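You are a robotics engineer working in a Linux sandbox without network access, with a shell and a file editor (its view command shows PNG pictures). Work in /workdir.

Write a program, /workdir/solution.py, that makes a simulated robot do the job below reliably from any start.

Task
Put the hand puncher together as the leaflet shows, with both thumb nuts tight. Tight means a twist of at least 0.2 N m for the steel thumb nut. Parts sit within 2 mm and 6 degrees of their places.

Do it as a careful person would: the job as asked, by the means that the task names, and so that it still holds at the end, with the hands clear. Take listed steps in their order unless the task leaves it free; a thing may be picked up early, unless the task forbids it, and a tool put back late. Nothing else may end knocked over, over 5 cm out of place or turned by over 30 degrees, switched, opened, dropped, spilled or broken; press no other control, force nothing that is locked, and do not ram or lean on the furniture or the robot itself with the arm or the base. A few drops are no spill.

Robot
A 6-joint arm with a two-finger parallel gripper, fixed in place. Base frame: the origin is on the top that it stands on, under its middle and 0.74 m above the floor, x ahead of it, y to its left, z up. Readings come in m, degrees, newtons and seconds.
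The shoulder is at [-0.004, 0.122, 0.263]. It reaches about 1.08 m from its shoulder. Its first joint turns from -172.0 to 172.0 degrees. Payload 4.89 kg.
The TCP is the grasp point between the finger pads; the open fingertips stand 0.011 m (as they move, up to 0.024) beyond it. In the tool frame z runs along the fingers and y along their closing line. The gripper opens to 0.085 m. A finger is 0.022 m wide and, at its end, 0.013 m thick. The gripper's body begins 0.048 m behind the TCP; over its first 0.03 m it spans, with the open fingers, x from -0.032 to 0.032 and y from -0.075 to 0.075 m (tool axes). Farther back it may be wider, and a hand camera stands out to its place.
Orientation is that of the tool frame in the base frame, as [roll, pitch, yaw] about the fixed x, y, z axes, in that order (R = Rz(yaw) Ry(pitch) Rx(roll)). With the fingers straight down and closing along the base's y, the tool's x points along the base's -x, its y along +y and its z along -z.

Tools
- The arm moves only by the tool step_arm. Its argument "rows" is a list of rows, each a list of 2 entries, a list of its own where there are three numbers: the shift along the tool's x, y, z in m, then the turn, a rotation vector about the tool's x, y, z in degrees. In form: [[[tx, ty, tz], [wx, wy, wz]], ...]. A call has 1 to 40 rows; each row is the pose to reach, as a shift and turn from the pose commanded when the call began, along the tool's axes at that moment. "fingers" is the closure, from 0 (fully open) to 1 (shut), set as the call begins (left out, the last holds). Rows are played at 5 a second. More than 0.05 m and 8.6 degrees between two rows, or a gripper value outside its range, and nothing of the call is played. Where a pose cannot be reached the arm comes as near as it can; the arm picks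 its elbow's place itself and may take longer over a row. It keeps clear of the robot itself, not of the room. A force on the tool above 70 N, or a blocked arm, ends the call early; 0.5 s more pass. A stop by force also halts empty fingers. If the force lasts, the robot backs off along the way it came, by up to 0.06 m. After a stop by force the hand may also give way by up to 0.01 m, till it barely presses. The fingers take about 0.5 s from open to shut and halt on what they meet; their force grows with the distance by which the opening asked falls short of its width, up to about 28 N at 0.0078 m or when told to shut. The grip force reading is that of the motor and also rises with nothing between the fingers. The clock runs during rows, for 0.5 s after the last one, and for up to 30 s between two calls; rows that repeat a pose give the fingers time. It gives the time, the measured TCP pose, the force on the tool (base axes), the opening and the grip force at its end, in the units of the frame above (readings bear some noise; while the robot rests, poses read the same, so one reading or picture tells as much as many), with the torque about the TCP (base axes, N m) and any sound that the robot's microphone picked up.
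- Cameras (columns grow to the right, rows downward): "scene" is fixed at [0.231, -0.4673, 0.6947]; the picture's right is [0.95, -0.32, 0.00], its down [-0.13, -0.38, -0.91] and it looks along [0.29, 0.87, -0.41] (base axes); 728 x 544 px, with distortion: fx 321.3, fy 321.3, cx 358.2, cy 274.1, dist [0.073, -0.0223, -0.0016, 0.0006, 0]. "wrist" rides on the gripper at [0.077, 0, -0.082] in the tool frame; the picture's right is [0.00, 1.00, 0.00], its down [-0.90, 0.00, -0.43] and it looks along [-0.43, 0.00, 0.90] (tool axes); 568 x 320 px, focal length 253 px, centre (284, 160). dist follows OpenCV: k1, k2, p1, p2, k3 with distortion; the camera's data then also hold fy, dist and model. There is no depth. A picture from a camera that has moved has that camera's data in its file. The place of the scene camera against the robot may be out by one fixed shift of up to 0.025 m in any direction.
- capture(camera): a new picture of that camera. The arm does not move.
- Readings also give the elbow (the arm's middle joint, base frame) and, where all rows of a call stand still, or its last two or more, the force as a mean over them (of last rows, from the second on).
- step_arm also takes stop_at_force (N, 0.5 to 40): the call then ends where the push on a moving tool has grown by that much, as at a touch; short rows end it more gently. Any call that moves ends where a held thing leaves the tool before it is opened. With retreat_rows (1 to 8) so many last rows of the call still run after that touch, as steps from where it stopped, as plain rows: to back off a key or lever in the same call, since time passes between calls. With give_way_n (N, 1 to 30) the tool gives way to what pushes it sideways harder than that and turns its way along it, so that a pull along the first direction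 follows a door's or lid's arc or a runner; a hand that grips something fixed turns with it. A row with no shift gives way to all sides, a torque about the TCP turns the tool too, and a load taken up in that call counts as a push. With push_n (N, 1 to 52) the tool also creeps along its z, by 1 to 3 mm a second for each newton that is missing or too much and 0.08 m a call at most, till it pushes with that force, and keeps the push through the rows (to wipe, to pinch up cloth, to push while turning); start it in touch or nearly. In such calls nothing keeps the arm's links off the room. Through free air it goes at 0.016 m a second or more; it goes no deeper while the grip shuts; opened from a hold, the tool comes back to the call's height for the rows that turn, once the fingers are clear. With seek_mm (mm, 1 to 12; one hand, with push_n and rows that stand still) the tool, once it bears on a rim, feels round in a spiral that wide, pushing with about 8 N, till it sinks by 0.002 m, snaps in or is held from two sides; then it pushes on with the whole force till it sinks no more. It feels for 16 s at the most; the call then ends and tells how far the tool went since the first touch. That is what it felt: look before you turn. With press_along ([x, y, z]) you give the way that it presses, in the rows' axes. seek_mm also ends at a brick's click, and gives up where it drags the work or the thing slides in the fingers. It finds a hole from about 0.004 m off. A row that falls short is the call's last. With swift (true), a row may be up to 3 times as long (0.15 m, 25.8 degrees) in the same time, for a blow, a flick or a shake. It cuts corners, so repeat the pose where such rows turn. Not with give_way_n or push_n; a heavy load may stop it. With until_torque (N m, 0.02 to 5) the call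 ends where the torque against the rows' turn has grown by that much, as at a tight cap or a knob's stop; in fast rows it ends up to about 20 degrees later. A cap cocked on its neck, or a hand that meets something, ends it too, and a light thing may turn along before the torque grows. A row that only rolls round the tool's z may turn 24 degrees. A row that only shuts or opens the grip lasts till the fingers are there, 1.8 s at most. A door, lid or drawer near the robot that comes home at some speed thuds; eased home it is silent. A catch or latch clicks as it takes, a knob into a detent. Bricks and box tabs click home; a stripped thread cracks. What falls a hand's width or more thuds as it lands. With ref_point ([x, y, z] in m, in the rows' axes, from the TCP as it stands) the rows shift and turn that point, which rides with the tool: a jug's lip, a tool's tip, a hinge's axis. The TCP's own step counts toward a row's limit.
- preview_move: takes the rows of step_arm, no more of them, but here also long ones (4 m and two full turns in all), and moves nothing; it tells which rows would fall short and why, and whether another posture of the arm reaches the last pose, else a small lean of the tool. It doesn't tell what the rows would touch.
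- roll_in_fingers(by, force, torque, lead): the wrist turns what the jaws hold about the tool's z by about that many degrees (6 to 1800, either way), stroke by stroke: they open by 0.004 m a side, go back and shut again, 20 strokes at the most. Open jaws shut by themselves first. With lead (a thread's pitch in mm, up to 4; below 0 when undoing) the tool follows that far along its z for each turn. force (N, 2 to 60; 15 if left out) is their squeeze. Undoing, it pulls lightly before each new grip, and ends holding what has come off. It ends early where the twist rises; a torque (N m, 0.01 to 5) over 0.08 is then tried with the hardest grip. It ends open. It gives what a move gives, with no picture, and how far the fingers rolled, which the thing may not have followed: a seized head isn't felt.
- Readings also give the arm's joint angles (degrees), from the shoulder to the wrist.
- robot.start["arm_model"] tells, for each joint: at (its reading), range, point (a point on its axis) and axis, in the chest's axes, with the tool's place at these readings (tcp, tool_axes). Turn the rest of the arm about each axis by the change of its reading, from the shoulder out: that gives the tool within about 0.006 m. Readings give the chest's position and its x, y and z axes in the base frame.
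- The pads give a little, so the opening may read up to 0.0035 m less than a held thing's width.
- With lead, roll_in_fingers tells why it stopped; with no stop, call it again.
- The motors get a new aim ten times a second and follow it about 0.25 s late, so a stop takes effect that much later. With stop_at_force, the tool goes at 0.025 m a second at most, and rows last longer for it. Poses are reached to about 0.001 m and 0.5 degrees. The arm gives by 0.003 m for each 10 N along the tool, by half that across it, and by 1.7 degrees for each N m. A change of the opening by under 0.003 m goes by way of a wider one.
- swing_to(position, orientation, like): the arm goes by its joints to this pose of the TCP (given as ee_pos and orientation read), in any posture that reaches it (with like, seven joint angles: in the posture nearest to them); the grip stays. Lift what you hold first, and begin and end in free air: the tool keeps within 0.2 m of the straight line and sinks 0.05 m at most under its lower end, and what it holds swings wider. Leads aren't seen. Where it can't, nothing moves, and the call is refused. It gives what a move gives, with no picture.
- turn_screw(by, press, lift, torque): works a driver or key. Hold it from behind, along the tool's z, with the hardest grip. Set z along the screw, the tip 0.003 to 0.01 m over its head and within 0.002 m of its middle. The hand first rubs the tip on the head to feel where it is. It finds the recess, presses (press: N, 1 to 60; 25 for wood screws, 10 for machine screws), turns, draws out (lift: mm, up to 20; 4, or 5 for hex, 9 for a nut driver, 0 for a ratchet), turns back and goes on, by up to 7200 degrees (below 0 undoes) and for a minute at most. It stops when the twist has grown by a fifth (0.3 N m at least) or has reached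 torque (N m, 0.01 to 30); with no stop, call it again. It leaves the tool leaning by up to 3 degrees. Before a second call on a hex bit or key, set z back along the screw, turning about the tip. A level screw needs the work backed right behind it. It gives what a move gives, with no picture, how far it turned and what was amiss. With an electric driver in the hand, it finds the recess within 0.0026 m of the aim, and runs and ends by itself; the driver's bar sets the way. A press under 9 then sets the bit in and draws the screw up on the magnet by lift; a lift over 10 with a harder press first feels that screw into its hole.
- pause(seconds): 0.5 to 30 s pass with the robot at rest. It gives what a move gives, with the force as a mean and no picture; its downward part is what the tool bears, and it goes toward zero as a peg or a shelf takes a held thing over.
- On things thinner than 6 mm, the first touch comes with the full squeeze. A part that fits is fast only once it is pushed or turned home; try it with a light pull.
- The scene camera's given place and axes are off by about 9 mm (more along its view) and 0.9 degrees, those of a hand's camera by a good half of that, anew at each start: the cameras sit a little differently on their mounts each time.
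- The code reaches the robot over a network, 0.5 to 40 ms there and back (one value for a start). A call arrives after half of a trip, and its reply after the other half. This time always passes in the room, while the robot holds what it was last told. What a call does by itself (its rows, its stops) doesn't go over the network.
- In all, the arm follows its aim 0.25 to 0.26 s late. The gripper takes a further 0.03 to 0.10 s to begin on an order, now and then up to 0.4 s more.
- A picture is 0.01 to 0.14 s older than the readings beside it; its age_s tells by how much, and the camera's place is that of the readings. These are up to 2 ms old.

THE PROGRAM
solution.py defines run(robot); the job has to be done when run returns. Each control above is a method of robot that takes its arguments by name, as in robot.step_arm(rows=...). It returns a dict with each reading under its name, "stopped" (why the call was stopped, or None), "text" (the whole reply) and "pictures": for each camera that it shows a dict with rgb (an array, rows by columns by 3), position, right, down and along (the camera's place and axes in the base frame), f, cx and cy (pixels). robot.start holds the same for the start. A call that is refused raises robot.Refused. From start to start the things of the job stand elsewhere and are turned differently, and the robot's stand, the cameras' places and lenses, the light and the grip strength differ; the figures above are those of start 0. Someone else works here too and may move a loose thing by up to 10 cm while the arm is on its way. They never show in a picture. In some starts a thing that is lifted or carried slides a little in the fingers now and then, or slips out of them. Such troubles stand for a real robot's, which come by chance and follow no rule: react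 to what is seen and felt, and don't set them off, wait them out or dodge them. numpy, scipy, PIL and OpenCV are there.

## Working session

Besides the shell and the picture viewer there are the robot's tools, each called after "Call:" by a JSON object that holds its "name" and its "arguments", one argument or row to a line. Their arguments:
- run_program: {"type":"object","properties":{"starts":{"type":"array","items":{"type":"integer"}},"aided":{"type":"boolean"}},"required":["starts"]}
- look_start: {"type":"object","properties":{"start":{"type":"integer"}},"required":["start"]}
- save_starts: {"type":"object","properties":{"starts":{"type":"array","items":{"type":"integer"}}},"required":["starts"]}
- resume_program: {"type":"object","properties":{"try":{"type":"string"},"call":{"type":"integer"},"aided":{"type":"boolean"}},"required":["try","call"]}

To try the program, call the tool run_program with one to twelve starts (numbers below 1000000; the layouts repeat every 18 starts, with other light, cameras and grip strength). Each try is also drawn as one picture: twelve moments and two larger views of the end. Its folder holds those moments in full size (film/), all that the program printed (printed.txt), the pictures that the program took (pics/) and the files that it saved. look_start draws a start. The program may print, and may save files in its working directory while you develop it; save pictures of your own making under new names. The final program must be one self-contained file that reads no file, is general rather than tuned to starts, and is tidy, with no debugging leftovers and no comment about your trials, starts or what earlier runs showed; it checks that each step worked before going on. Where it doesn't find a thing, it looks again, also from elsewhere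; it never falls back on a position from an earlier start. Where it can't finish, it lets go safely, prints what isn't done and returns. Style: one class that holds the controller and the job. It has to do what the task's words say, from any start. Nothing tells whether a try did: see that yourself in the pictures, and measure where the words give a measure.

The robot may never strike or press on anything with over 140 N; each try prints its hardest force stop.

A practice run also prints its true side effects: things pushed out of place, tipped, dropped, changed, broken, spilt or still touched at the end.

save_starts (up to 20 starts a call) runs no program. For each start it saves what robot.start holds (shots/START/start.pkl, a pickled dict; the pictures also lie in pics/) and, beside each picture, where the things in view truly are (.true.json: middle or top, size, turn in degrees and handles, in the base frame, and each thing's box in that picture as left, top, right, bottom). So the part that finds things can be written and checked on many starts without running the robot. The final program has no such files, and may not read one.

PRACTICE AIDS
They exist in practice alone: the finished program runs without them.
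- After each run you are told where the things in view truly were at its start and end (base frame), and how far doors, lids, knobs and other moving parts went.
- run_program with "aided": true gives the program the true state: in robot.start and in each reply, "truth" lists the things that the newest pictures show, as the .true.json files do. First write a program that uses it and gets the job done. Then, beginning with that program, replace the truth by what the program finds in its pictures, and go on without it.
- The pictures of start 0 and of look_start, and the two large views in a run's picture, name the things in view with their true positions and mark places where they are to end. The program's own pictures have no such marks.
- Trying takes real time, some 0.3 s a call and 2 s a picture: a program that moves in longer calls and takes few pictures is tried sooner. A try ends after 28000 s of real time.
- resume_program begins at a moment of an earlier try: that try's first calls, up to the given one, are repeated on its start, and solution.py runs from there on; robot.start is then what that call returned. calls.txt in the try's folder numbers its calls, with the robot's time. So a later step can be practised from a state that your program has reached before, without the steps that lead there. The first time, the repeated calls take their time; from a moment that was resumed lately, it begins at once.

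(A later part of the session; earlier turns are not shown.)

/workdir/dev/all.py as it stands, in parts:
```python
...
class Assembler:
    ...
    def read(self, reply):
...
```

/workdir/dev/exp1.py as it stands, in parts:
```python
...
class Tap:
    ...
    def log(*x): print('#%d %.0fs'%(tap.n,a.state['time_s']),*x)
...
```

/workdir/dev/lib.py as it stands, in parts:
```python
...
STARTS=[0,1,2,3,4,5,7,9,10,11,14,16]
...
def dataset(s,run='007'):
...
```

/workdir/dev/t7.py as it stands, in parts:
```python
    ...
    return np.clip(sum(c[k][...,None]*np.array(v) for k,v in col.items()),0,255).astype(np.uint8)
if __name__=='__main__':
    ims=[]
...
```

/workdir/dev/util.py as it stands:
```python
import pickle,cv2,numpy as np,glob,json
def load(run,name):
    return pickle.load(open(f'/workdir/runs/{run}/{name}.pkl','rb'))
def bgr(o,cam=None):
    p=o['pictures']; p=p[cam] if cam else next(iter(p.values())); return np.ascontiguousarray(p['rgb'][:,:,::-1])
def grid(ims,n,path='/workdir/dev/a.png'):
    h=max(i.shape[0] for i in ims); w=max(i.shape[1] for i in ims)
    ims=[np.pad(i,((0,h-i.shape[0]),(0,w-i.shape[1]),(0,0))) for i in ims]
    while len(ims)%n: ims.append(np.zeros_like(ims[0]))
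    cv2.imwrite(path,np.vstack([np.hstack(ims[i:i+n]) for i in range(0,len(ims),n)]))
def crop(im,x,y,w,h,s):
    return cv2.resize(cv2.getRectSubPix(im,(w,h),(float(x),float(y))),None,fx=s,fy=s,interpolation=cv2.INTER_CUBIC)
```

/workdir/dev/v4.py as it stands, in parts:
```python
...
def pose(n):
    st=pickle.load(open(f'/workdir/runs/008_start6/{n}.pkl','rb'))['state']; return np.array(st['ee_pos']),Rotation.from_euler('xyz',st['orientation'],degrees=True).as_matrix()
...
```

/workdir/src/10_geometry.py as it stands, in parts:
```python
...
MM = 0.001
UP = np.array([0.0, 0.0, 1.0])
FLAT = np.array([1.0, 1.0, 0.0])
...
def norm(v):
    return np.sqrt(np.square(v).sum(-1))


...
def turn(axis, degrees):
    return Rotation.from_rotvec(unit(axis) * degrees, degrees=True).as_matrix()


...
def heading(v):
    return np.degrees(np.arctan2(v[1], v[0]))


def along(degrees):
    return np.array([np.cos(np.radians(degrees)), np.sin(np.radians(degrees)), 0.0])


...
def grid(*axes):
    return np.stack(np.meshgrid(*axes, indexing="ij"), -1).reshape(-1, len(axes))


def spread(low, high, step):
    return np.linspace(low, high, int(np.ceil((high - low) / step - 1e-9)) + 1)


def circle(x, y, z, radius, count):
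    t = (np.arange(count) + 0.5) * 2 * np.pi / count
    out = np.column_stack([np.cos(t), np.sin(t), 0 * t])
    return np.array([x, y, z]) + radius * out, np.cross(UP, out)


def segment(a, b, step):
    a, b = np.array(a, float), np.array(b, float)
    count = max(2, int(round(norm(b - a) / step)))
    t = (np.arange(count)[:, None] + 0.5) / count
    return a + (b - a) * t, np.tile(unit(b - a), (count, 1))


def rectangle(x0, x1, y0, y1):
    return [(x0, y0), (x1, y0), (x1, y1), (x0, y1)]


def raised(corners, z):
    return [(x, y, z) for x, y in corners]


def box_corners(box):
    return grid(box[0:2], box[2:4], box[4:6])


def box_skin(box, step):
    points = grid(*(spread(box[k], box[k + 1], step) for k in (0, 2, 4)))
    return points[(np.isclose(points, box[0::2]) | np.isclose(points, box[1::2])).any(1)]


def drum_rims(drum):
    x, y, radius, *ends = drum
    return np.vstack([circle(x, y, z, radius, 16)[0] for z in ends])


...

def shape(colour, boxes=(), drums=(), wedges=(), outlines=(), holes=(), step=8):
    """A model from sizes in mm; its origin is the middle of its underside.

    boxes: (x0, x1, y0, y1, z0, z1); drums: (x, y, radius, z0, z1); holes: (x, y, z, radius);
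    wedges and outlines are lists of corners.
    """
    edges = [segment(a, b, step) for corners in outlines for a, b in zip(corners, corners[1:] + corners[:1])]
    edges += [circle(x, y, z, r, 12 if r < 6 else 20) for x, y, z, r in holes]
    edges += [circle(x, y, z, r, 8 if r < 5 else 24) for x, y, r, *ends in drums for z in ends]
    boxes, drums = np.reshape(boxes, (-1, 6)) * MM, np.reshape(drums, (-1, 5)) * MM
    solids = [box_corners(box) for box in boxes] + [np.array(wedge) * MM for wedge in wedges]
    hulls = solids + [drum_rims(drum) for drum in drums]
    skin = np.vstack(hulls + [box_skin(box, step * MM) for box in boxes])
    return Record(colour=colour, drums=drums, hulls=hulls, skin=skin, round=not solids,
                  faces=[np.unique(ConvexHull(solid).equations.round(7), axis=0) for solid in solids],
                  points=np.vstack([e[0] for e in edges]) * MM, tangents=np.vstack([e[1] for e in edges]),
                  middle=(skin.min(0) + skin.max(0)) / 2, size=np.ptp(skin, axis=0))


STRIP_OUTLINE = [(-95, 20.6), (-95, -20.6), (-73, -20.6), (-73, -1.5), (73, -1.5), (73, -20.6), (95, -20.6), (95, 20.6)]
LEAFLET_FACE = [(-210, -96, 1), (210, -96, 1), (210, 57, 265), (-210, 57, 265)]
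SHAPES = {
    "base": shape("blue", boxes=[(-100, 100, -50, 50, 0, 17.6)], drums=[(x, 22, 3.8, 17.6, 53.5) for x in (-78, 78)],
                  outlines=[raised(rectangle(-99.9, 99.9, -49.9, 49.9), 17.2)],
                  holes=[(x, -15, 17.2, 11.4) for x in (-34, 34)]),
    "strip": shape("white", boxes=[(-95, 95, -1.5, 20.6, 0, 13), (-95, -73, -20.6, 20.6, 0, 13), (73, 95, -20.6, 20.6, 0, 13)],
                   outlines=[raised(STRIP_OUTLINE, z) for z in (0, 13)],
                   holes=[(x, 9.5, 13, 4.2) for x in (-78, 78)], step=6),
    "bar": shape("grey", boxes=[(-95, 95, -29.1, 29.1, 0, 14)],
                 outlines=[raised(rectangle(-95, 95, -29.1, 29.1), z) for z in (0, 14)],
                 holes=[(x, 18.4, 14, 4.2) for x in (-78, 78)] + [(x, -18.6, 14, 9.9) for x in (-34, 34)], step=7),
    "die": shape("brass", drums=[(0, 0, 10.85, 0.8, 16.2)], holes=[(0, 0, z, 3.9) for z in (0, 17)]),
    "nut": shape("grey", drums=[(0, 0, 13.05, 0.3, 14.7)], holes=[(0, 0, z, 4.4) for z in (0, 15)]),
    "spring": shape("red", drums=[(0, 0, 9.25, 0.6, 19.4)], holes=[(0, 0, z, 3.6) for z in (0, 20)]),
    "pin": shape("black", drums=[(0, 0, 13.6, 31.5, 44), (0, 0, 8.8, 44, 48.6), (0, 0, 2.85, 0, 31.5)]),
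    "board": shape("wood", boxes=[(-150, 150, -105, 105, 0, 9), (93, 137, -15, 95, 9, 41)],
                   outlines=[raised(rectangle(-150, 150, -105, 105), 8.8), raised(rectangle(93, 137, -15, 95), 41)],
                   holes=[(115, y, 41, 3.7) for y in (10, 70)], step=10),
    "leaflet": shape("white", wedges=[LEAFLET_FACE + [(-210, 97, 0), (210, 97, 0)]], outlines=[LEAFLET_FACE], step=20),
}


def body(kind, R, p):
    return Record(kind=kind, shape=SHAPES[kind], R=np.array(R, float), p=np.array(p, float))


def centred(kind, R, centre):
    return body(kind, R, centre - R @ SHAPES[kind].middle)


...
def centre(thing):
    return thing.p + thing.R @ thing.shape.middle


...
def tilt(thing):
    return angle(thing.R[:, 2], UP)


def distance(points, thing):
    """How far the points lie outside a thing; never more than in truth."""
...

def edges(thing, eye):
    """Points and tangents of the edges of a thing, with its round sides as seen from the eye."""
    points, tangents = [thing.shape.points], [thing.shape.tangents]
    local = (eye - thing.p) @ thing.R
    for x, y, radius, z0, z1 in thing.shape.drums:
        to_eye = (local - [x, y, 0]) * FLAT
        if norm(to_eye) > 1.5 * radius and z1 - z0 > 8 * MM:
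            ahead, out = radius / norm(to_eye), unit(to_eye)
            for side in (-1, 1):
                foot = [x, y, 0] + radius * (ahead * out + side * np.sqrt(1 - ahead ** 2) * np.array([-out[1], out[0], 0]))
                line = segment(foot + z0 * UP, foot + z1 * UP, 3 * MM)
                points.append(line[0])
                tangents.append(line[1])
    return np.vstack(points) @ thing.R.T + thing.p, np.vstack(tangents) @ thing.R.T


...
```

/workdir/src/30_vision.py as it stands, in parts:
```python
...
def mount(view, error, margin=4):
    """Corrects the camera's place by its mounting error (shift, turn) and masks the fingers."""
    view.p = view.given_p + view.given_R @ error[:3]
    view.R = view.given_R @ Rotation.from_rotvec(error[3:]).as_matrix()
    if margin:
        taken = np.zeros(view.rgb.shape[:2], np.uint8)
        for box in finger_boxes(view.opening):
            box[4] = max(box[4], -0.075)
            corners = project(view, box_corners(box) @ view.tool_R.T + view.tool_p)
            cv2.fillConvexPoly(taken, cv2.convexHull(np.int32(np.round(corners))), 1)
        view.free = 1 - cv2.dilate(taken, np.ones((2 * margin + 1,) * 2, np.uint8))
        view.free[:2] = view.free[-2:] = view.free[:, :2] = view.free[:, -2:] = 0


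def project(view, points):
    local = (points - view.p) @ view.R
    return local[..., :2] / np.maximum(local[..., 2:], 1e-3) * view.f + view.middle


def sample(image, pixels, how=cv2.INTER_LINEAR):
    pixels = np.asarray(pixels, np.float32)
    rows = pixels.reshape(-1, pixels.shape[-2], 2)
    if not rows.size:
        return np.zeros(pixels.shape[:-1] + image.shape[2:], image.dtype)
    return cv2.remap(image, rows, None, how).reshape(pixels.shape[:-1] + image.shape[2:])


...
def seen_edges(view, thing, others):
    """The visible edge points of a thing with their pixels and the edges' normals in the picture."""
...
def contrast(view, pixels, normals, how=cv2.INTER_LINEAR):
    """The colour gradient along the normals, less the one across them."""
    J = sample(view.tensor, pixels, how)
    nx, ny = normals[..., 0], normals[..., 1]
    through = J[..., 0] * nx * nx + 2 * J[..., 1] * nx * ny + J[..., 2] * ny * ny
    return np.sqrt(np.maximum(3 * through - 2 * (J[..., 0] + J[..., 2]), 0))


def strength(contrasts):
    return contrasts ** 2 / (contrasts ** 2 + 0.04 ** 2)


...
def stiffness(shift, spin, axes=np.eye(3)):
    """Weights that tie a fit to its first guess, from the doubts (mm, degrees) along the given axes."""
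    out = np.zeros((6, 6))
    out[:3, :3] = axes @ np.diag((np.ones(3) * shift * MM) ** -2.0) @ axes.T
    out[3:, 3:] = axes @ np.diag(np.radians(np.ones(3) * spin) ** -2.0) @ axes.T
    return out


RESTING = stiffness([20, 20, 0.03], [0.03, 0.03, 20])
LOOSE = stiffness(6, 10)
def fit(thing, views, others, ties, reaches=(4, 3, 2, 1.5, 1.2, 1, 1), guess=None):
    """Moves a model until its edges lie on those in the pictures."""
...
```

View /workdir/dev/a.png

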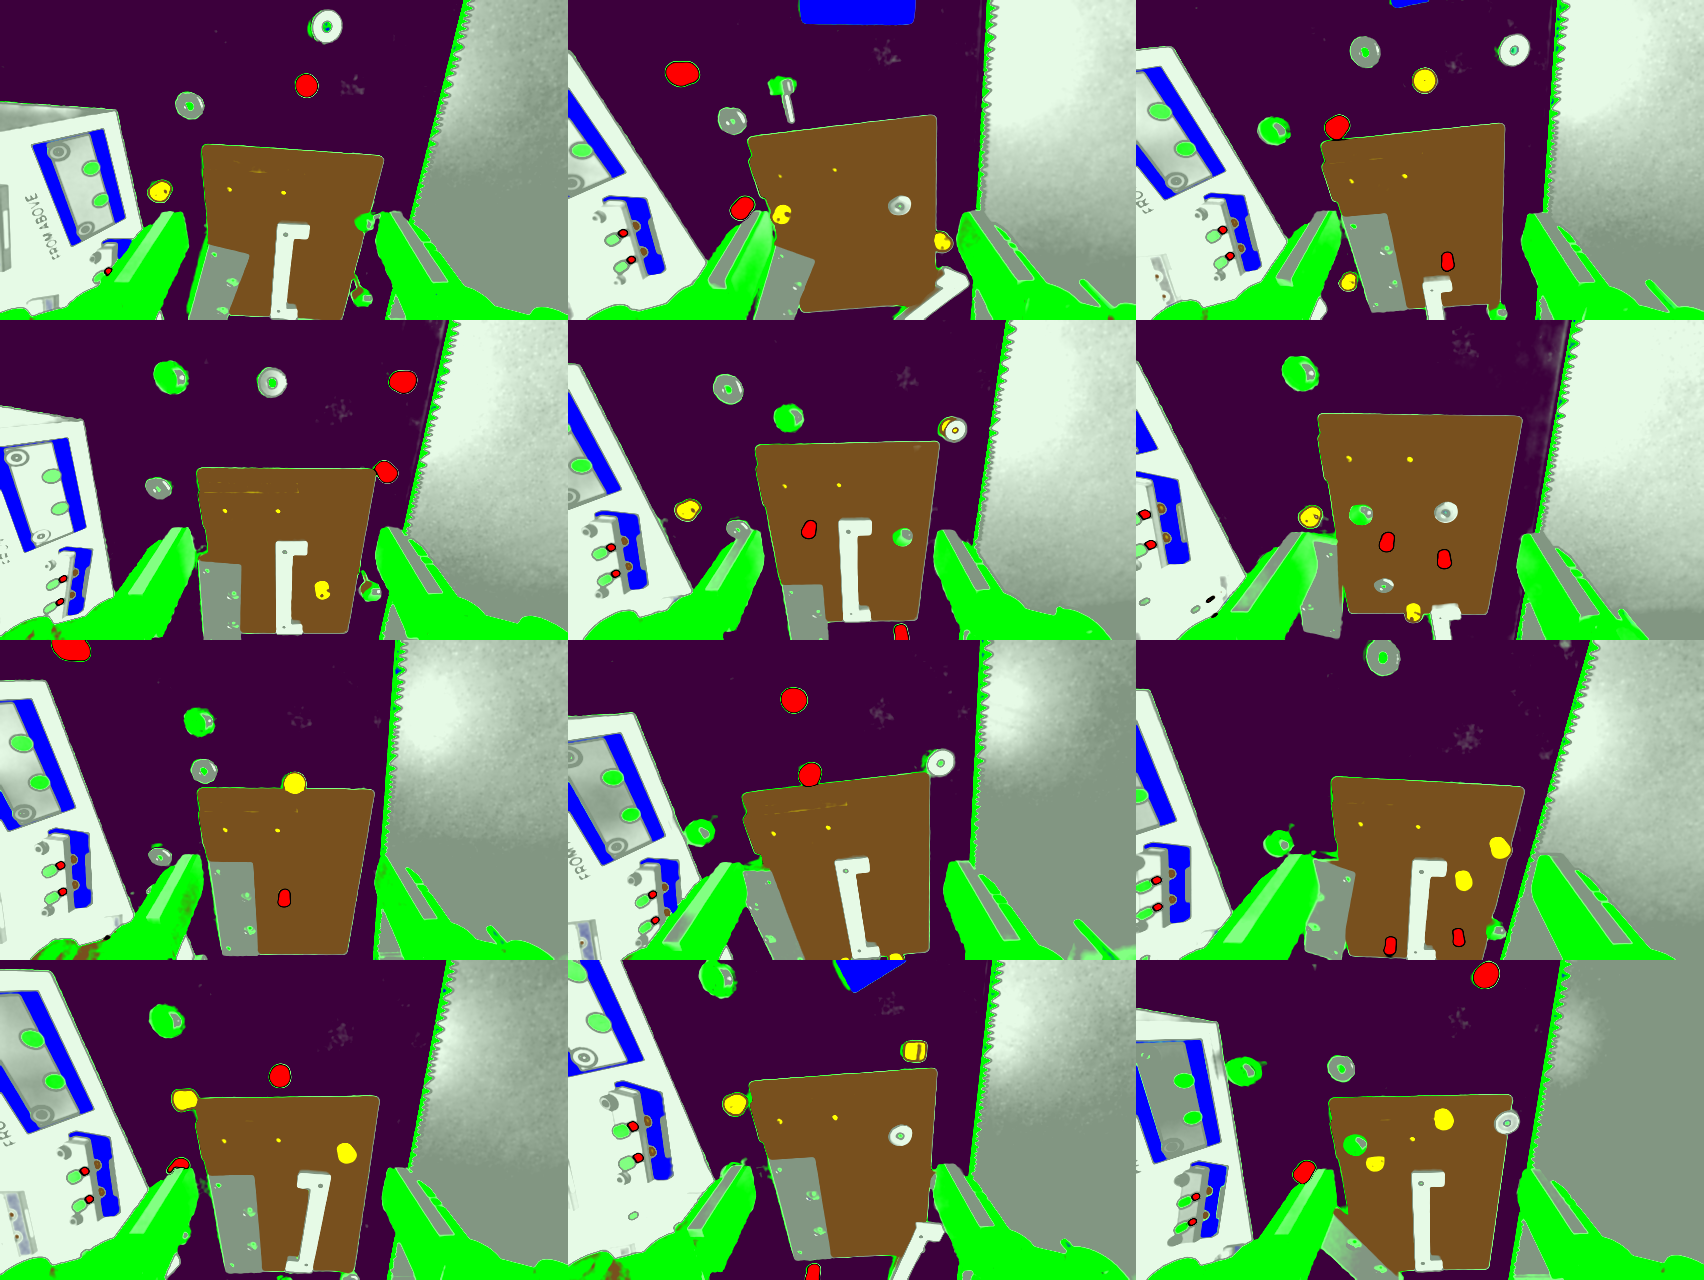

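```bash
cd /workdir && python - <<'E'
s=open('src/10_geometry.py').read()
a=s.index('def shape('); b=s.index('def body(')
s=s[:a]+'''def shape(colour, boxes=(), drums=(), wedges=(), outlines=(), holes=(), step=8):
    """A model from sizes in mm; its origin is the middle of its underside.

    boxes: (x0, x1, y0, y1, z0, z1); drums: (x, y, radius, z0, z1); holes: (x, y, z, radius);
    wedges and outlines are lists of corners.
    """
    edges = [segment(a, b, step) for corners in outlines for a, b in zip(corners, corners[1:] + corners[:1])]
    edges += [circle(x, y, z, r, 12 if r < 6 else 20) for x, y, z, r in holes]
    edges += [circle(x, y, z, r, 8 if r < 5 else 24) for x, y, r, *ends in drums for z in ends]
    boxes, drums = np.reshape(boxes, (-1, 6)) * MM, np.reshape(drums, (-1, 5)) * MM
    solids = [box_corners(box) for box in boxes] + [np.array(wedge) * MM for wedge in wedges]
    rims = [drum_rims(drum) for drum in drums]
    skin = np.vstack(solids + rims + [box_skin(box, step * MM) for box in boxes])
    return Record(colour=colour, drums=drums, skin=skin, round=not solids,
                  hulls=[np.linspace(solid[:, None], solid, 9).reshape(-1, 3) for solid in solids] + rims,
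                  faces=[np.unique(ConvexHull(solid).equations.round(7), axis=0) for solid in solids],
                  points=np.vstack([e[0] for e in edges]) * MM, tangents=np.vstack([e[1] for e in edges]),
                  middle=(skin.min(0) + skin.max(0)) / 2, size=np.ptp(skin, axis=0))


STRIP_OUTLINE = [(-95, 20.6), (-95, -20.6), (-73, -20.6), (-73, -1.5), (73, -1.5), (73, -20.6), (95, -20.6), (95, 20.6)]
LEAFLET_FACE = [(-210, -96, 1), (210, -96, 1), (210, 57, 265), (-210, 57, 265)]
SHAPES = {
    "base": shape("blue", boxes=[(-100, 100, -50, 50, 0, 17.6)], drums=[(x, 22, 3.8, 17.6, 53.5) for x in (-78, 78)],
                  outlines=[raised(rectangle(-99.9, 99.9, -49.9, 49.9), 17.2)],
                  holes=[(x, -15, 17.2, 11.4) for x in (-34, 34)]),
    "strip": shape("white", boxes=[(-95, 95, -1.5, 20.6, 0, 13), (-95, -73, -20.6, 20.6, 0, 13), (73, 95, -20.6, 20.6, 0, 13)],
                   outlines=[raised(STRIP_OUTLINE, z) for z in (0, 13)],
                   holes=[(x, 9.5, 13, 4.2) for x in (-78, 78)], step=6),
    "bar": shape("steel", boxes=[(-95, 95, -29.1, 29.1, 0, 14)],
                 outlines=[raised(rectangle(-95, 95, -29.1, 29.1), z) for z in (0, 14)],
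                 holes=[(x, 18.4, 14, 4.2) for x in (-78, 78)] + [(x, -18.6, 14, 9.9) for x in (-34, 34)], step=7),
    "die": shape("brass", drums=[(0, 0, 10.85, 0.8, 16.2)], holes=[(0, 0, z, 3.9) for z in (0, 17)]),
    "nut": shape("steel", drums=[(0, 0, 13.05, 0.3, 14.7)], holes=[(0, 0, z, 4.4) for z in (0, 15)]),
    "spring": shape("red", drums=[(0, 0, 9.25, 0.6, 19.4)], holes=[(0, 0, z, 3.6) for z in (0, 20)]),
    "pin": shape("black", drums=[(0, 0, 13.6, 31.5, 44), (0, 0, 8.8, 44, 48.6), (0, 0, 2.85, 0, 31.5)]),
    "board": shape("wood", boxes=[(-150, 150, -105, 105, 0, 9), (93, 137, -15, 95, 9, 41)],
                   outlines=[raised(rectangle(-150, 150, -105, 105), 8.8), raised(rectangle(93, 137, -15, 95), 41)],
                   holes=[(115, y, 41, 3.7) for y in (10, 70)], step=10),
    "leaflet": shape("white", wedges=[LEAFLET_FACE + [(-210, 97, 0), (210, 97, 0)]], outlines=[LEAFLET_FACE], step=20),
}


'''+s[b:]
s=s.replace('''def edges(thing, eye):''','''def ground(point, things):
    """The height of the highest surface over a point of the table."""
    column = point * FLAT + np.arange(0, 80, 0.5)[:, None] * MM * UP
    return max([0.0] + [column[distance(column, thing) < 0.2 * MM, 2].max(initial=0) for thing in things])


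def edges(thing, eye):''')
open('src/10_geometry.py','w').write(s)
E
cat > src/35_finding.py <<'E'


# ---------------------------------------------------------------- finding things by colour

def ramp(x, zero, one):
    return np.clip((x - zero) / (one - zero), 0, 1)


def tones(view):
    """Warmth, magenta and lightness of each pixel, in hundredths of a natural logarithm."""
    red, green, blue = np.moveaxis(100 * np.log(cv2.GaussianBlur(view.rgb.astype(np.float32), (0, 0), 1.0) + 8), 2, 0)
    return np.dstack([red - blue, (red + blue) / 2 - green, green])


def cloth_tone(views):
    """The tones of the table cloth: the largest dark surface in views from high up."""
    pixels = np.vstack([tones(view)[view.free > 0][::7] for view in views])
    rough = np.median(pixels[pixels[:, 2] < np.percentile(pixels[:, 2], 35)], 0)
    return np.median(pixels[(abs(pixels - rough) < [6, 4, 40]).all(1)], 0)


def classify(view, cloth):
    """Notes how well each pixel agrees with each material."""
    warm, magenta, light = np.moveaxis(tones(view) - cloth, 2, 0)
    bare = ramp(abs(warm), 14, 8) * ramp(magenta, -5, -2.5) * ramp(light, 55, 35) * ramp(light, -70, -50)
    plain = ramp(warm, -16, -8) * ramp(warm, 28, 18) * (1 - bare)
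    brass = np.maximum(ramp(magenta, -19, -26) * ramp(warm, 25, 45), ramp(warm, 80, 100) * ramp(magenta, 0, -10))
    view.colour = {"cloth": bare,
                   "red": ramp(magenta, 8, 18) * ramp(warm, 30, 60),
                   "wood": ramp(warm, 18, 28) * ramp(magenta, 0, -5) * (1 - brass),
                   "brass": np.maximum(brass, 0.6 * ramp(light, 110, 135) * ramp(warm, 45, 30)),
                   "blue": ramp(warm, -4, -14) * ramp(warm, -75, -60) * ramp(magenta, -2, -5) * ramp(light, 95, 75),
                   "white": plain * ramp(light, 60, 85),
                   "steel": plain * (0.4 + 0.6 * ramp(light, -35, -5)),
                   "black": plain * (0.4 + 0.6 * ramp(light, 25, -5))}


def outline(view, points):
    """The pixels inside the convex outline of some points."""
    mask = np.zeros(view.free.shape, np.uint8)
    ahead = points[(points - view.p) @ view.R[:, 2] > 0.015]
    if len(ahead) > 2:
        cv2.fillConvexPoly(mask, cv2.convexHull(np.int32(np.round(8 * project(view, ahead)))), 1, shift=3)
    return mask


def silhouette(view, thing, first=0):
    return np.max([outline(view, hull @ thing.R.T + thing.p) for hull in thing.shape.hulls[first:]], axis=0)


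def grown(mask, pixels):
    return cv2.dilate(mask, cv2.getStructuringElement(cv2.MORPH_ELLIPSE, (2 * int(round(pixels)) + 1,) * 2))


def map_table(views):
    """The cells of the table top that show bare cloth, and how much bare cloth is round each of them."""
    xs, ys = np.arange(-0.1, 1.4, 0.005), np.arange(-1.2, 1.0, 0.005)
    cells = grid(xs, ys, [0.0]).reshape(len(xs), len(ys), 3)
    seen = [sample(cv2.blur(view.colour["cloth"], (3, 3)) * view.free, project(view, cells)) > 0.8 for view in views]
    patches = ndimage.label(ndimage.binary_opening(np.any(seen, axis=0), iterations=2))[0]
    bare = patches == 1 + np.bincount(patches.ravel())[1:].argmax()
    rim = bare & ~ndimage.binary_erosion(bare)
    return Record(cells=cells[bare], rim=cells[rim], room=0.005 * ndimage.distance_transform_edt(bare)[bare])


def clues(kind, views, table, known):
    """For each view: how well its pixels suit the kind, and which of them may show it at all."""
    colour, plain = SHAPES[kind].colour, {"white", "steel", "black"}
    out = []
    for view in views:
        usable = view.free * (outline(view, table.rim) if table else 1)
        for thing in known:
            alike = thing.shape.colour == colour or {thing.shape.colour, colour} <= plain
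            if thing.kind == "leaflet" or alike:
                usable = usable * (1 - grown(silhouette(view, thing), 5 if thing.kind == "leaflet" else 2))
            elif thing.kind == "base" and colour in plain:
                usable = usable * (1 - grown(silhouette(view, thing, first=1), 2))
        usable = usable.astype(np.float32)
        out.append(Record(view=view, usable=usable, suits=(view.colour[colour] * usable).astype(np.float32)))
    return out


def agreement(thing, clue_list, others):
    """From 0 to 1: how well the colours and edges in the pictures bear out a thing's pose."""
    totals = np.zeros((3, 2))
    for clue in clue_list:
        view = clue.view
        inner = silhouette(view, thing)
        ring = grown(inner, max(2, 0.003 * view.f / norm(view.p - centre(thing)))) - inner
        for row, mask in enumerate((inner, ring)):
            totals[row] += clue.suits[mask > 0].sum(), clue.usable[mask > 0].sum()
        _, pixels, normals = seen_edges(view, thing, others)
        near = pixels[:, None] + normals[:, None] * np.array([[-0.5], [0], [0.5]])
        totals[2] += strength(contrast(view, near, normals[:, None]).max(1)).sum(), len(pixels)
    inner, ring, edge = totals[:, 0] / (totals[:, 1] + [40, 20, 10])
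    return 0.5 * (inner - ring) + 0.5 * edge


@lru_cache(maxsize=None)
def stencil(kind):
    """Points in and round the broad face of a large thing, weighted +1 inside and against that outside."""
    model = body(kind, np.eye(3), np.zeros(3))
    if kind == "leaflet":
        corner, end, _, top = np.array(LEAFLET_FACE) * MM
        shares = grid(np.arange(-1.5, 16) / 14, np.arange(-0.5, 11) / 10)
        points = corner + shares @ [end - corner, top - corner]
    else:
        width = model.shape.size[1]
        half, step = model.shape.size / 2 + 0.3 * width, width / 7
        points = grid(spread(-half[0], half[0], 1.7 * step), spread(-half[1], half[1], step), [0.007])
    inside = distance(points, model) < 0.5 * MM
    return points, np.where(inside, 1 / inside.sum(), -0.7 / (~inside).sum())


def search_large(kind, clue_list, places, tilting=False):
    """The pose that best covers the kind's colour, by a random search that narrows round the best tries."""
    points, weights = stencil(kind)
    maps = [cv2.blur(clue.suits - 0.4 * clue.usable, (3, 3)) for clue in clue_list]

    def votes(spots):
        return sum(sample(image, project(clue.view, spots)) for clue, image in zip(clue_list, maps))

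    def axes(poses):
        return Rotation.from_euler("xyz", poses[:, 3:], degrees=True).as_matrix()

    random = np.random.default_rng(0)
    likely = places[votes(places + points[weights > 0].mean(0) * UP + 0.005 * UP * tilting) > 0]
    if not len(likely):
        return None
    poses = np.zeros((4000, 6))
    poses[:, :3] = likely[random.integers(len(likely), size=len(poses))] + 0.007 * UP * tilting
    poses[:, 5] = random.uniform(0, 360, len(poses))
    length = SHAPES[kind].size[0]
    doubt = np.array([0.08 * length, 0.08 * length, 0.006 * tilting, 5 * tilting, 3 * tilting, 8])
    for scale, keep in ((1, 60), (0.7, 20), (0.5, 10), (0.35, 6), (0.25, 4), (0.15, 1)):
        best = poses[np.argsort(-votes(points @ axes(poses).transpose(0, 2, 1) + poses[:, None, :3]) @ weights)[:keep]]
        poses = np.vstack([best, np.repeat(best, 900 // keep, 0) + scale * doubt * random.normal(size=(900 // keep * keep, 6))])
    return body(kind, axes(best)[0], best[0, :3])


def find_large(kind, views, table, known, places):
    """The base, board, leaflet, strip or bar, with its `score`; None if its colour is nowhere."""
    clue_list = clues(kind, views, table, known)
    tilting = kind in ("strip", "bar")
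    rough = search_large(kind, clue_list, places, tilting)
    if not rough:
        return None
    found = []
    for yaw in (0,) if kind == "leaflet" else (0, 180):
        guess = centred(kind, rough.R @ turn(UP, yaw), centre(rough))
        thing = fit(guess, views, known, LOOSE if tilting else RESTING, (6, 4, 3, 2, 1.5, 1, 1))
        thing.score = agreement(thing, clue_list, known)
        found.append(thing)
    return max(found, key=lambda thing: thing.score)


def bulk(kind):
    """The middle and the radius of a round part's thickest drum."""
    _, _, radius, z0, z1 = SHAPES[kind].drums[0]
    return (z0 + z1) / 2 * UP, radius


def blob_votes(kind, clue_list, spots):
    """How much the pictures look like a lone patch of the part's colour and size at each spot."""
    total, weight = 0, 0.6
    for clue in clue_list:
        view = clue.view
        radius = bulk(kind)[1] * view.f / norm(view.p - spots.mean(0)).clip(0.08, max(view.p[2] * 1.15, 0.1))
        both = np.dstack([clue.suits, clue.usable])
        inner, outer = (cv2.GaussianBlur(both, (0, 0), k * radius) for k in (0.55, 1.5))
        patch = inner[..., 0] / (inner[..., 1] + 0.05) - outer[..., 0] / (outer[..., 1] + 0.05)
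        votes = sample(np.dstack([patch * inner[..., 1], inner[..., 1]]), project(view, spots))
        total, weight = total + votes[:, 0], weight + votes[:, 1]
    return total / weight


def stances(kind, floors, uneven, height):
    """The ways in which a round part may stand or lie, as (axes, height of its bulk, ties, price)."""
    middle, radius = bulk(kind)
    around = range(0, 360 if kind == "pin" else 180, 30)
    for floor in floors:
        yield np.eye(3), floor + middle[2], RESTING, 0
        if kind == "pin":
            yield turn([1, 0, 0], 180), floor + SHAPES[kind].size[2] - middle[2], RESTING, 0.01
    for floor in floors:
        for way in around:
            yield turn(along(way), 90), floor + radius, stiffness([20, 20, 0.5], [3, 3, 20]), 0.02
    if uneven:
        for slant, way in [(0, 0)] + [(slant, way) for slant in (25, 55) for way in range(0, 360, 45)]:
            yield turn(along(way), slant), height, LOOSE, 0.03


def find_round(kind, clue_list, known, near, reach, enough=1.0):
    """The best-fitting pose of a round part within reach of a point, with its `score`."""
    middle, radius = bulk(kind)
    spots = near * FLAT + grid(spread(-reach, reach, MM), spread(-reach, reach, MM), np.arange(6, 70, 2) * MM)
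    votes = blob_votes(kind, clue_list, spots)
    peak = spots[votes.argmax()]
    floors = sorted({ground(peak + offset, known) for offset in [np.zeros(3), *circle(0, 0, 0, radius * 0.4, 4)[0]]})
    uneven = len({ground(peak + offset, known) for offset in [np.zeros(3), *circle(0, 0, 0, radius + 0.004, 12)[0]]}) > 1
    views = [clue.view for clue in clue_list]
    best = None
    for R, height, ties, price in stances(kind, floors, uneven, peak[2]):
        spot = spots[np.argmax(votes - 1e3 * abs(spots[:, 2] - height))] * FLAT + height * UP
        thing = fit(body(kind, R, spot - R @ middle), views, known, ties, (3, 2, 1.5, 1, 1))
        thing.score = agreement(thing, clue_list, known) - price
        if not best or thing.score > best.score:
            best = thing
        if best.score > enough:
            break
    return best


def find_small(wanted, views, table, known):
    """The loose round parts in the views, at most as many of each kind as wanted."""
    region = ConvexHull(table.rim[:, :2]).equations
    low, high = table.rim.min(0), table.rim.max(0)
    spots = grid(np.arange(low[0], high[0], 0.005), np.arange(low[1], high[1], 0.005), [0.0])
    spots = spots[(spots[:, :2] @ region[:, :2].T + region[:, 2] < 0).all(1) & (norm(spots) > 0.25)]
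    spots = (spots + np.arange(8, 70, 7)[:, None, None] * MM * UP).reshape(-1, 3)
    candidates = []
    for kind, count in wanted.items():
        clue_list = clues(kind, views, table, known)
        votes = blob_votes(kind, clue_list, spots)
        for _ in range(count + 3):
            peak = spots[votes.argmax()]
            if votes.max() < 0.12:
                break
            votes[norm((spots - peak) * FLAT) < 0.02] = 0
            seeing = sorted((clue for clue in clue_list if sample(clue.usable, project(clue.view, peak[None]))[0] > 0.5),
                            key=lambda clue: norm(clue.view.p - peak))
            if seeing:
                candidates.append(find_round(kind, seeing[:4], known, peak, 0.008, enough=0.7))
    found = []
    for thing in sorted(candidates, key=lambda thing: -thing.score):
        taken = any(distance(thing.p + thing.R @ bulk(thing.kind)[0], other) < 0.006 for other in found)
        if not taken and sum(other.kind == thing.kind for other in found) < wanted[thing.kind]:
            found.append(thing)
    return found, candidates
E
python - <<'E'
s=open('/workdir/src/30_vision.py').read()
s=s.replace('''    rows = pixels.reshape(-1, pixels.shape[-2], 2)
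    if not rows.size:
        return np.zeros(pixels.shape[:-1] + image.shape[2:], image.dtype)
    return cv2.remap(image, rows, None, how).reshape(pixels.shape[:-1] + image.shape[2:])
''','''    count = pixels.size // 2
    rows = np.zeros((count // 256 + 1, 256, 2), np.float32)
    rows.reshape(-1, 2)[:count] = pixels.reshape(-1, 2).clip(-1e4, 1e4)
    values = cv2.remap(image, rows, None, how).reshape(-1, *image.shape[2:])
    return values[:count].reshape(pixels.shape[:-1] + image.shape[2:])
''').replace("max(box[4], -0.075)","max(box[4], -0.072)")
open('/workdir/src/30_vision.py','w').write(s)
s=open('/workdir/src/35_finding.py').read()
s=s.replace("tones(view) - cloth, 2","tones(view) - np.float32(cloth), 2")
open('/workdir/src/35_finding.py','w').write(s)
E
cd dev && cat > t8.py <<'E'
from lib import *
import time
E=pickle.load(open('cal.pkl','rb'))
def report(t,B):
    if not t: return 'NONE'
    b=min([b for b in B if b.kind==t.kind],key=lambda b:norm(centre(b)-centre(t))); d=centre(t)-centre(b)
    y='' if t.shape.round else ' y%.0f'%((heading(t.R[:,0])-b.t['yaw']+180)%360-180)
    bad=norm(d*FLAT)>.005 or abs(tilt(t)-b.tilt)>6
    return '%s%s %.2f d%.1f%s%s'%('!!' if bad else '',t.kind,t.score,norm(d)*1000,y,' t%.0f/%d'%(tilt(t),b.tilt) if max(tilt(t),b.tilt)>1 else '')
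if __name__=='__main__':
  for s in [int(a) for a in sys.argv[1:]] or STARTS:
    V,B=dataset(s); over=[V[n] for n in ('o0','o1','o2')]; ref=cloth_tone(over[:2]); t0=time.time()
    for v in V.values(): classify(v,ref)
    places=grid(np.arange(.2,1.25,.01),np.arange(-1,.7,.01),[0.]); known=[]; out=[]
    for k in ('leaflet','base','board'):
        t=find_large(k,over,None,known,places); out.append(report(t,B)); known.append(t)
    t1=time.time()
    for v in V.values(): mount(v,E[s])
    sw=[V['s%d'%k] for k in range(6)]; table=map_table(over+sw)
    known=[fit(t,over+sw,[o for o in known if o is not t],RESTING) for t in known]
    for k in ('strip','bar'):
        t=find_large(k,sw+over[2:],table,known,places); out.append(report(t,B)); known.append(t)
    t2=time.time()
    F,C=find_small(dict(die=2,spring=2,nut=2,pin=2),sw,table,known)
    print(s,', '.join(out),'| %.0f %.0f %.0f s'%(t1-t0,t2-t1,time.time()-t2)); print('   ',', '.join(report(t,B) for t in F),'| rest',' '.join('%s%.2f'%(c.kind,c.score) for c in sorted(C,key=lambda c:-c.score) if not any(c is f for f in F))[:70],flush=True)
    pickle.dump((known,F,table),open(f'found{s}.pkl','wb'))
E
(OMP_NUM_THREADS=1 python t8.py 0 1 2 3 4 5 > o1.txt 2>&1 &  OMP_NUM_THREADS=1 python t8.py 7 9 10 11 14 16 > o2.txt 2>&1; wait); cat o1.txt o2.txt
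```

```text
0 !!leaflet 0.68 d7.7 y-0, !!base 0.63 d7.4 y-0, board 0.69 d1.5 y0, strip 0.92 d1.1 y0, bar 0.83 d0.8 y1 | 8 9 36 s
    spring 0.89 d1.1, spring 0.87 d0.8, die 0.78 d1.1, nut 0.77 d0.8, nut 0.73 d0.9, die 0.71 d2.2, pin 0.61 d0.5, pin 0.58 d1.7 t55/55 | rest die0.69 nut0.56 pin0.48 nut0.48 pin0.43 nut0.43 pin0.41 spring0.40 die
1 !!leaflet 0.80 d7.5 y0, !!base 0.64 d10.7 y0, !!board 0.61 d7.4 y-180, strip 0.82 d0.6 y-1 t4/6, bar 0.77 d0.9 y1 t4/6 | 7 9 33 s
    spring 0.77 d0.1, spring 0.77 d0.6, die 0.77 d1.5, nut 0.70 d0.9, nut 0.68 d2.1, !!die 0.66 d1.9 t20/0, pin 0.63 d2.4, pin 0.61 d1.1 t94/93 | rest spring0.74 nut0.65 die0.47 nut0.47 pin0.36 pin0.33 die0.33 spring0.32 
2 !!leaflet 0.80 d12.4 y1, !!base 0.82 d10.4 y-1, !!board 0.83 d12.4 y-0, strip 0.83 d3.5 y1 t2/5, bar 0.84 d0.9 y-0 | 6 10 33 s
    spring 0.85 d1.0, spring 0.78 d0.7, die 0.77 d0.8, nut 0.74 d1.4, die 0.72 d1.6, nut 0.72 d0.7, !!pin 0.60 d8.5 t35/0, pin 0.57 d3.3 | rest nut0.55 nut0.54 pin0.53 die0.52 spring0.50 die0.40 spring0.40 pin0.38 
3 leaflet 0.77 d3.2 y-0, !!base 0.58 d5.8 y1, !!board 0.79 d6.5 y-0, strip 0.92 d0.8 y-0, bar 0.83 d0.7 y0 | 6 11 27 s
    spring 0.90 d0.4, spring 0.89 d0.6, die 0.85 d0.5, pin 0.75 d0.7, nut 0.71 d0.8, nut 0.71 d1.5, die 0.70 d1.0, pin 0.65 d0.3 | rest die0.70 pin0.50 pin0.48 die0.47 pin0.45 nut0.36 nut0.33 spring0.32 spr
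4 !!leaflet 0.83 d6.5 y-0, !!base 0.74 d6.8 y0, !!board 0.63 d13.7 y-178, strip 0.89 d5.3 y0 t4/0, bar 0.81 d2.1 y-0 t3/0 | 6 9 27 s
    spring 0.87 d0.9, die 0.79 d1.9, spring 0.79 d1.4, nut 0.74 d1.8, nut 0.73 d2.1, pin 0.70 d1.2, pin 0.66 d0.9, die 0.61 d0.9 | rest nut0.58 spring0.57 spring0.40 die0.39 pin0.37 pin0.30 nut0.30 nut0.29 
5 leaflet 0.75 d4.4 y2, !!base 0.64 d7.7 y-0, !!board 0.51 d12.9 y-180, strip 0.91 d4.8 y-0 t6/3, bar 0.79 d0.7 y-0 t3/7 | 7 9 32 s
    spring 0.81 d0.4, die 0.80 d1.1, spring 0.78 d0.4, nut 0.76 d0.7, pin 0.73 d0.3, nut 0.71 d1.3, die 0.69 d1.1, pin 0.62 d0.4 | rest nut0.70 die0.65 die0.61 spring0.40 pin0.34 spring0.30 nut0.28 pin0.27 
7 leaflet 0.82 d3.0 y-0, !!base 0.57 d15.6 y1, !!board 0.76 d6.0 y-2, !!strip 0.86 d1.4 y0 t14/0, bar 0.84 d0.5 y-0 t4/0 | 9 10 24 s
    spring 0.84 d0.3, die 0.82 d0.9 t32/34, spring 0.79 d0.6, pin 0.76 d1.2, nut 0.74 d1.5, pin 0.72 d1.0, die 0.71 d0.8, nut 0.71 d1.2 | rest spring0.56 nut0.55 spring0.51 die0.51 pin0.46 pin0.32 pin0.32 nut0.26 
9 !!leaflet 0.65 d12.0 y-0, base 0.68 d3.3 y1, !!board 0.48 d15.9 y-179, strip 0.90 d2.7 y0 t2/0, bar 0.78 d1.8 y0 t12/12 | 6 10 30 s
    spring 0.87 d0.1, spring 0.85 d1.0, pin 0.74 d0.8, die 0.72 d1.9 t88/90, nut 0.71 d1.9, die 0.69 d0.7, !!nut 0.69 d3.3 t32/0, pin 0.63 d3.2 | rest nut0.68 die0.63 nut0.56 die0.48 spring0.46 pin0.46 die0.43 spring0.35 
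10 !!leaflet 0.71 d7.8 y-0, !!base 0.47 d8.1 y1, !!board 0.43 d12.9 y-177, strip 0.90 d5.0 y-0 t4/0, bar 0.80 d0.9 y0 t6/8 | 6 11 33 s
    die 0.82 d0.7, spring 0.76 d0.9, die 0.75 d0.9, spring 0.71 d0.8, nut 0.70 d1.2, pin 0.62 d0.6, nut 0.61 d3.1, pin 0.57 d3.3 | rest die0.70 spring0.68 nut0.58 nut0.57 spring0.54 pin0.51 nut0.50 die0.38 
11 !!leaflet 0.11 d116.8 y-179, !!base 0.59 d5.1 y0, !!board 0.52 d27.3 y-179, strip 0.90 d0.7 y0 t4/0, bar 0.79 d2.3 y-0 | 6 10 24 s
    spring 0.86 d1.0, die 0.73 d0.8, nut 0.67 d1.2, nut 0.63 d1.1, !!pin 0.34 d191.2, !!pin 0.31 d258.0, !!die 0.11 d61.9 t91/0, !!spring 0.01 d52.2 | rest nut0.55 nut0.49 spring0.45 die0.41 pin0.39 pin0.37 nut0.36 die0.26 spr
14 leaflet 0.73 d3.4 y0, !!base 0.75 d6.0 y-0, !!board 0.55 d7.5 y-176, strip 0.86 d0.4 y-0 t4/4, bar 0.85 d0.8 y0 | 6 9 24 s
    spring 0.87 d0.4, spring 0.86 d0.6, die 0.79 d0.7, !!die 0.73 d1.1 t83/90, pin 0.72 d0.7, nut 0.72 d0.8, pin 0.72 d1.1, !!nut 0.66 d2.1 t13/19 | rest spring0.71 spring0.59 pin0.49 die0.48 nut0.38 spring0.32 pin0.25 pin0.
16 leaflet 0.73 d3.3 y-0, base 0.88 d2.3 y-0, !!board 0.55 d13.4 y-174, strip 0.90 d1.0 y-0, bar 0.78 d1.0 y0 | 6 9 28 s
    spring 0.90 d0.3, die 0.85 d0.8, spring 0.79 d0.7, nut 0.73 d1.8, pin 0.71 d2.8, nut 0.70 d0.8, pin 0.66 d3.0, die 0.65 d1.4 | rest nut0.50 pin0.46 die0.46 spring0.44 pin0.40 die0.36 die0.35 pin0.31 nut
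```

```bash
cd /workdir/dev && OMP_NUM_THREADS=1 python -m cProfile -s tottime t8.py 3 2>&1 | head -24 | cut -c1-150; cat > v5.py <<'E'
from lib import *
from t7 import paint
ims=[]
for s in (11,9):
    V,B=dataset(s); over=[V[n] for n in ('o0','o1','o2')]; ref=cloth_tone(over[:2])
    for v in over:
        classify(v,ref); c=v.colour; ims.append((np.dstack([c['blue'],c['white']*.7,c['wood']])*255).astype(np.uint8)//2+v.rgb[:,:,::-1]//3)
tile(ims,3)
E
python v5.py
```

```text
3 leaflet 0.77 d3.2 y-0, !!base 0.58 d5.8 y1, !!board 0.79 d6.5 y-0, strip 0.92 d0.8 y-0, bar 0.83 d0.7 y0 | 6 8 28 s
    spring 0.90 d0.4, spring 0.89 d0.6, die 0.85 d0.5, pin 0.75 d0.7, nut 0.71 d0.8, nut 0.71 d1.5, die 0.70 d1.0, pin 0.65 d0.3 | rest die0.70 pin0.5
         2213921 function calls (2197776 primitive calls) in 46.167 seconds

   Ordered by: internal time

   ncalls  tottime  percall  cumtime  percall filename:lineno(function)
    12031    8.314    0.001    8.314    0.001 all.py:380(project)
     6658    5.672    0.001    7.945    0.001 all.py:207(hidden)
      220    3.293    0.015    3.293    0.015 {GaussianBlur}
   144474    3.057    0.000    3.057    0.000 {method 'reduce' of 'numpy.ufunc' objects}
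     7034    2.130    0.000    2.130    0.000 {remap}
     2820    1.568    0.001   16.357    0.006 all.py:421(match_edges)
     3329    1.222    0.000    3.943    0.001 all.py:191(edges)
    23151    1.038    0.000    1.038    0.000 _methods.py:98(_clip)
      529    1.008    0.002    1.289    0.002 all.py:474(ramp)
        5    0.801    0.160    9.251    1.850 all.py:584(search_large)
      169    0.740    0.004    4.234    0.025 all.py:552(agreement)
    33024    0.582    0.000    0.582    0.000 {built-in method numpy.asarray}
     3329    0.575    0.000    1.950    0.001 all.py:409(contrast)
       24    0.569    0.024    5.462    0.228 all.py:632(blob_votes)
    51892    0.556    0.000    1.339    0.000 all.py:23(norm)
     7034    0.553    0.000    4.102    0.001 all.py:385(sample)
     9296    0.541    0.000    1.896    0.000 all.py:72(segment)
```

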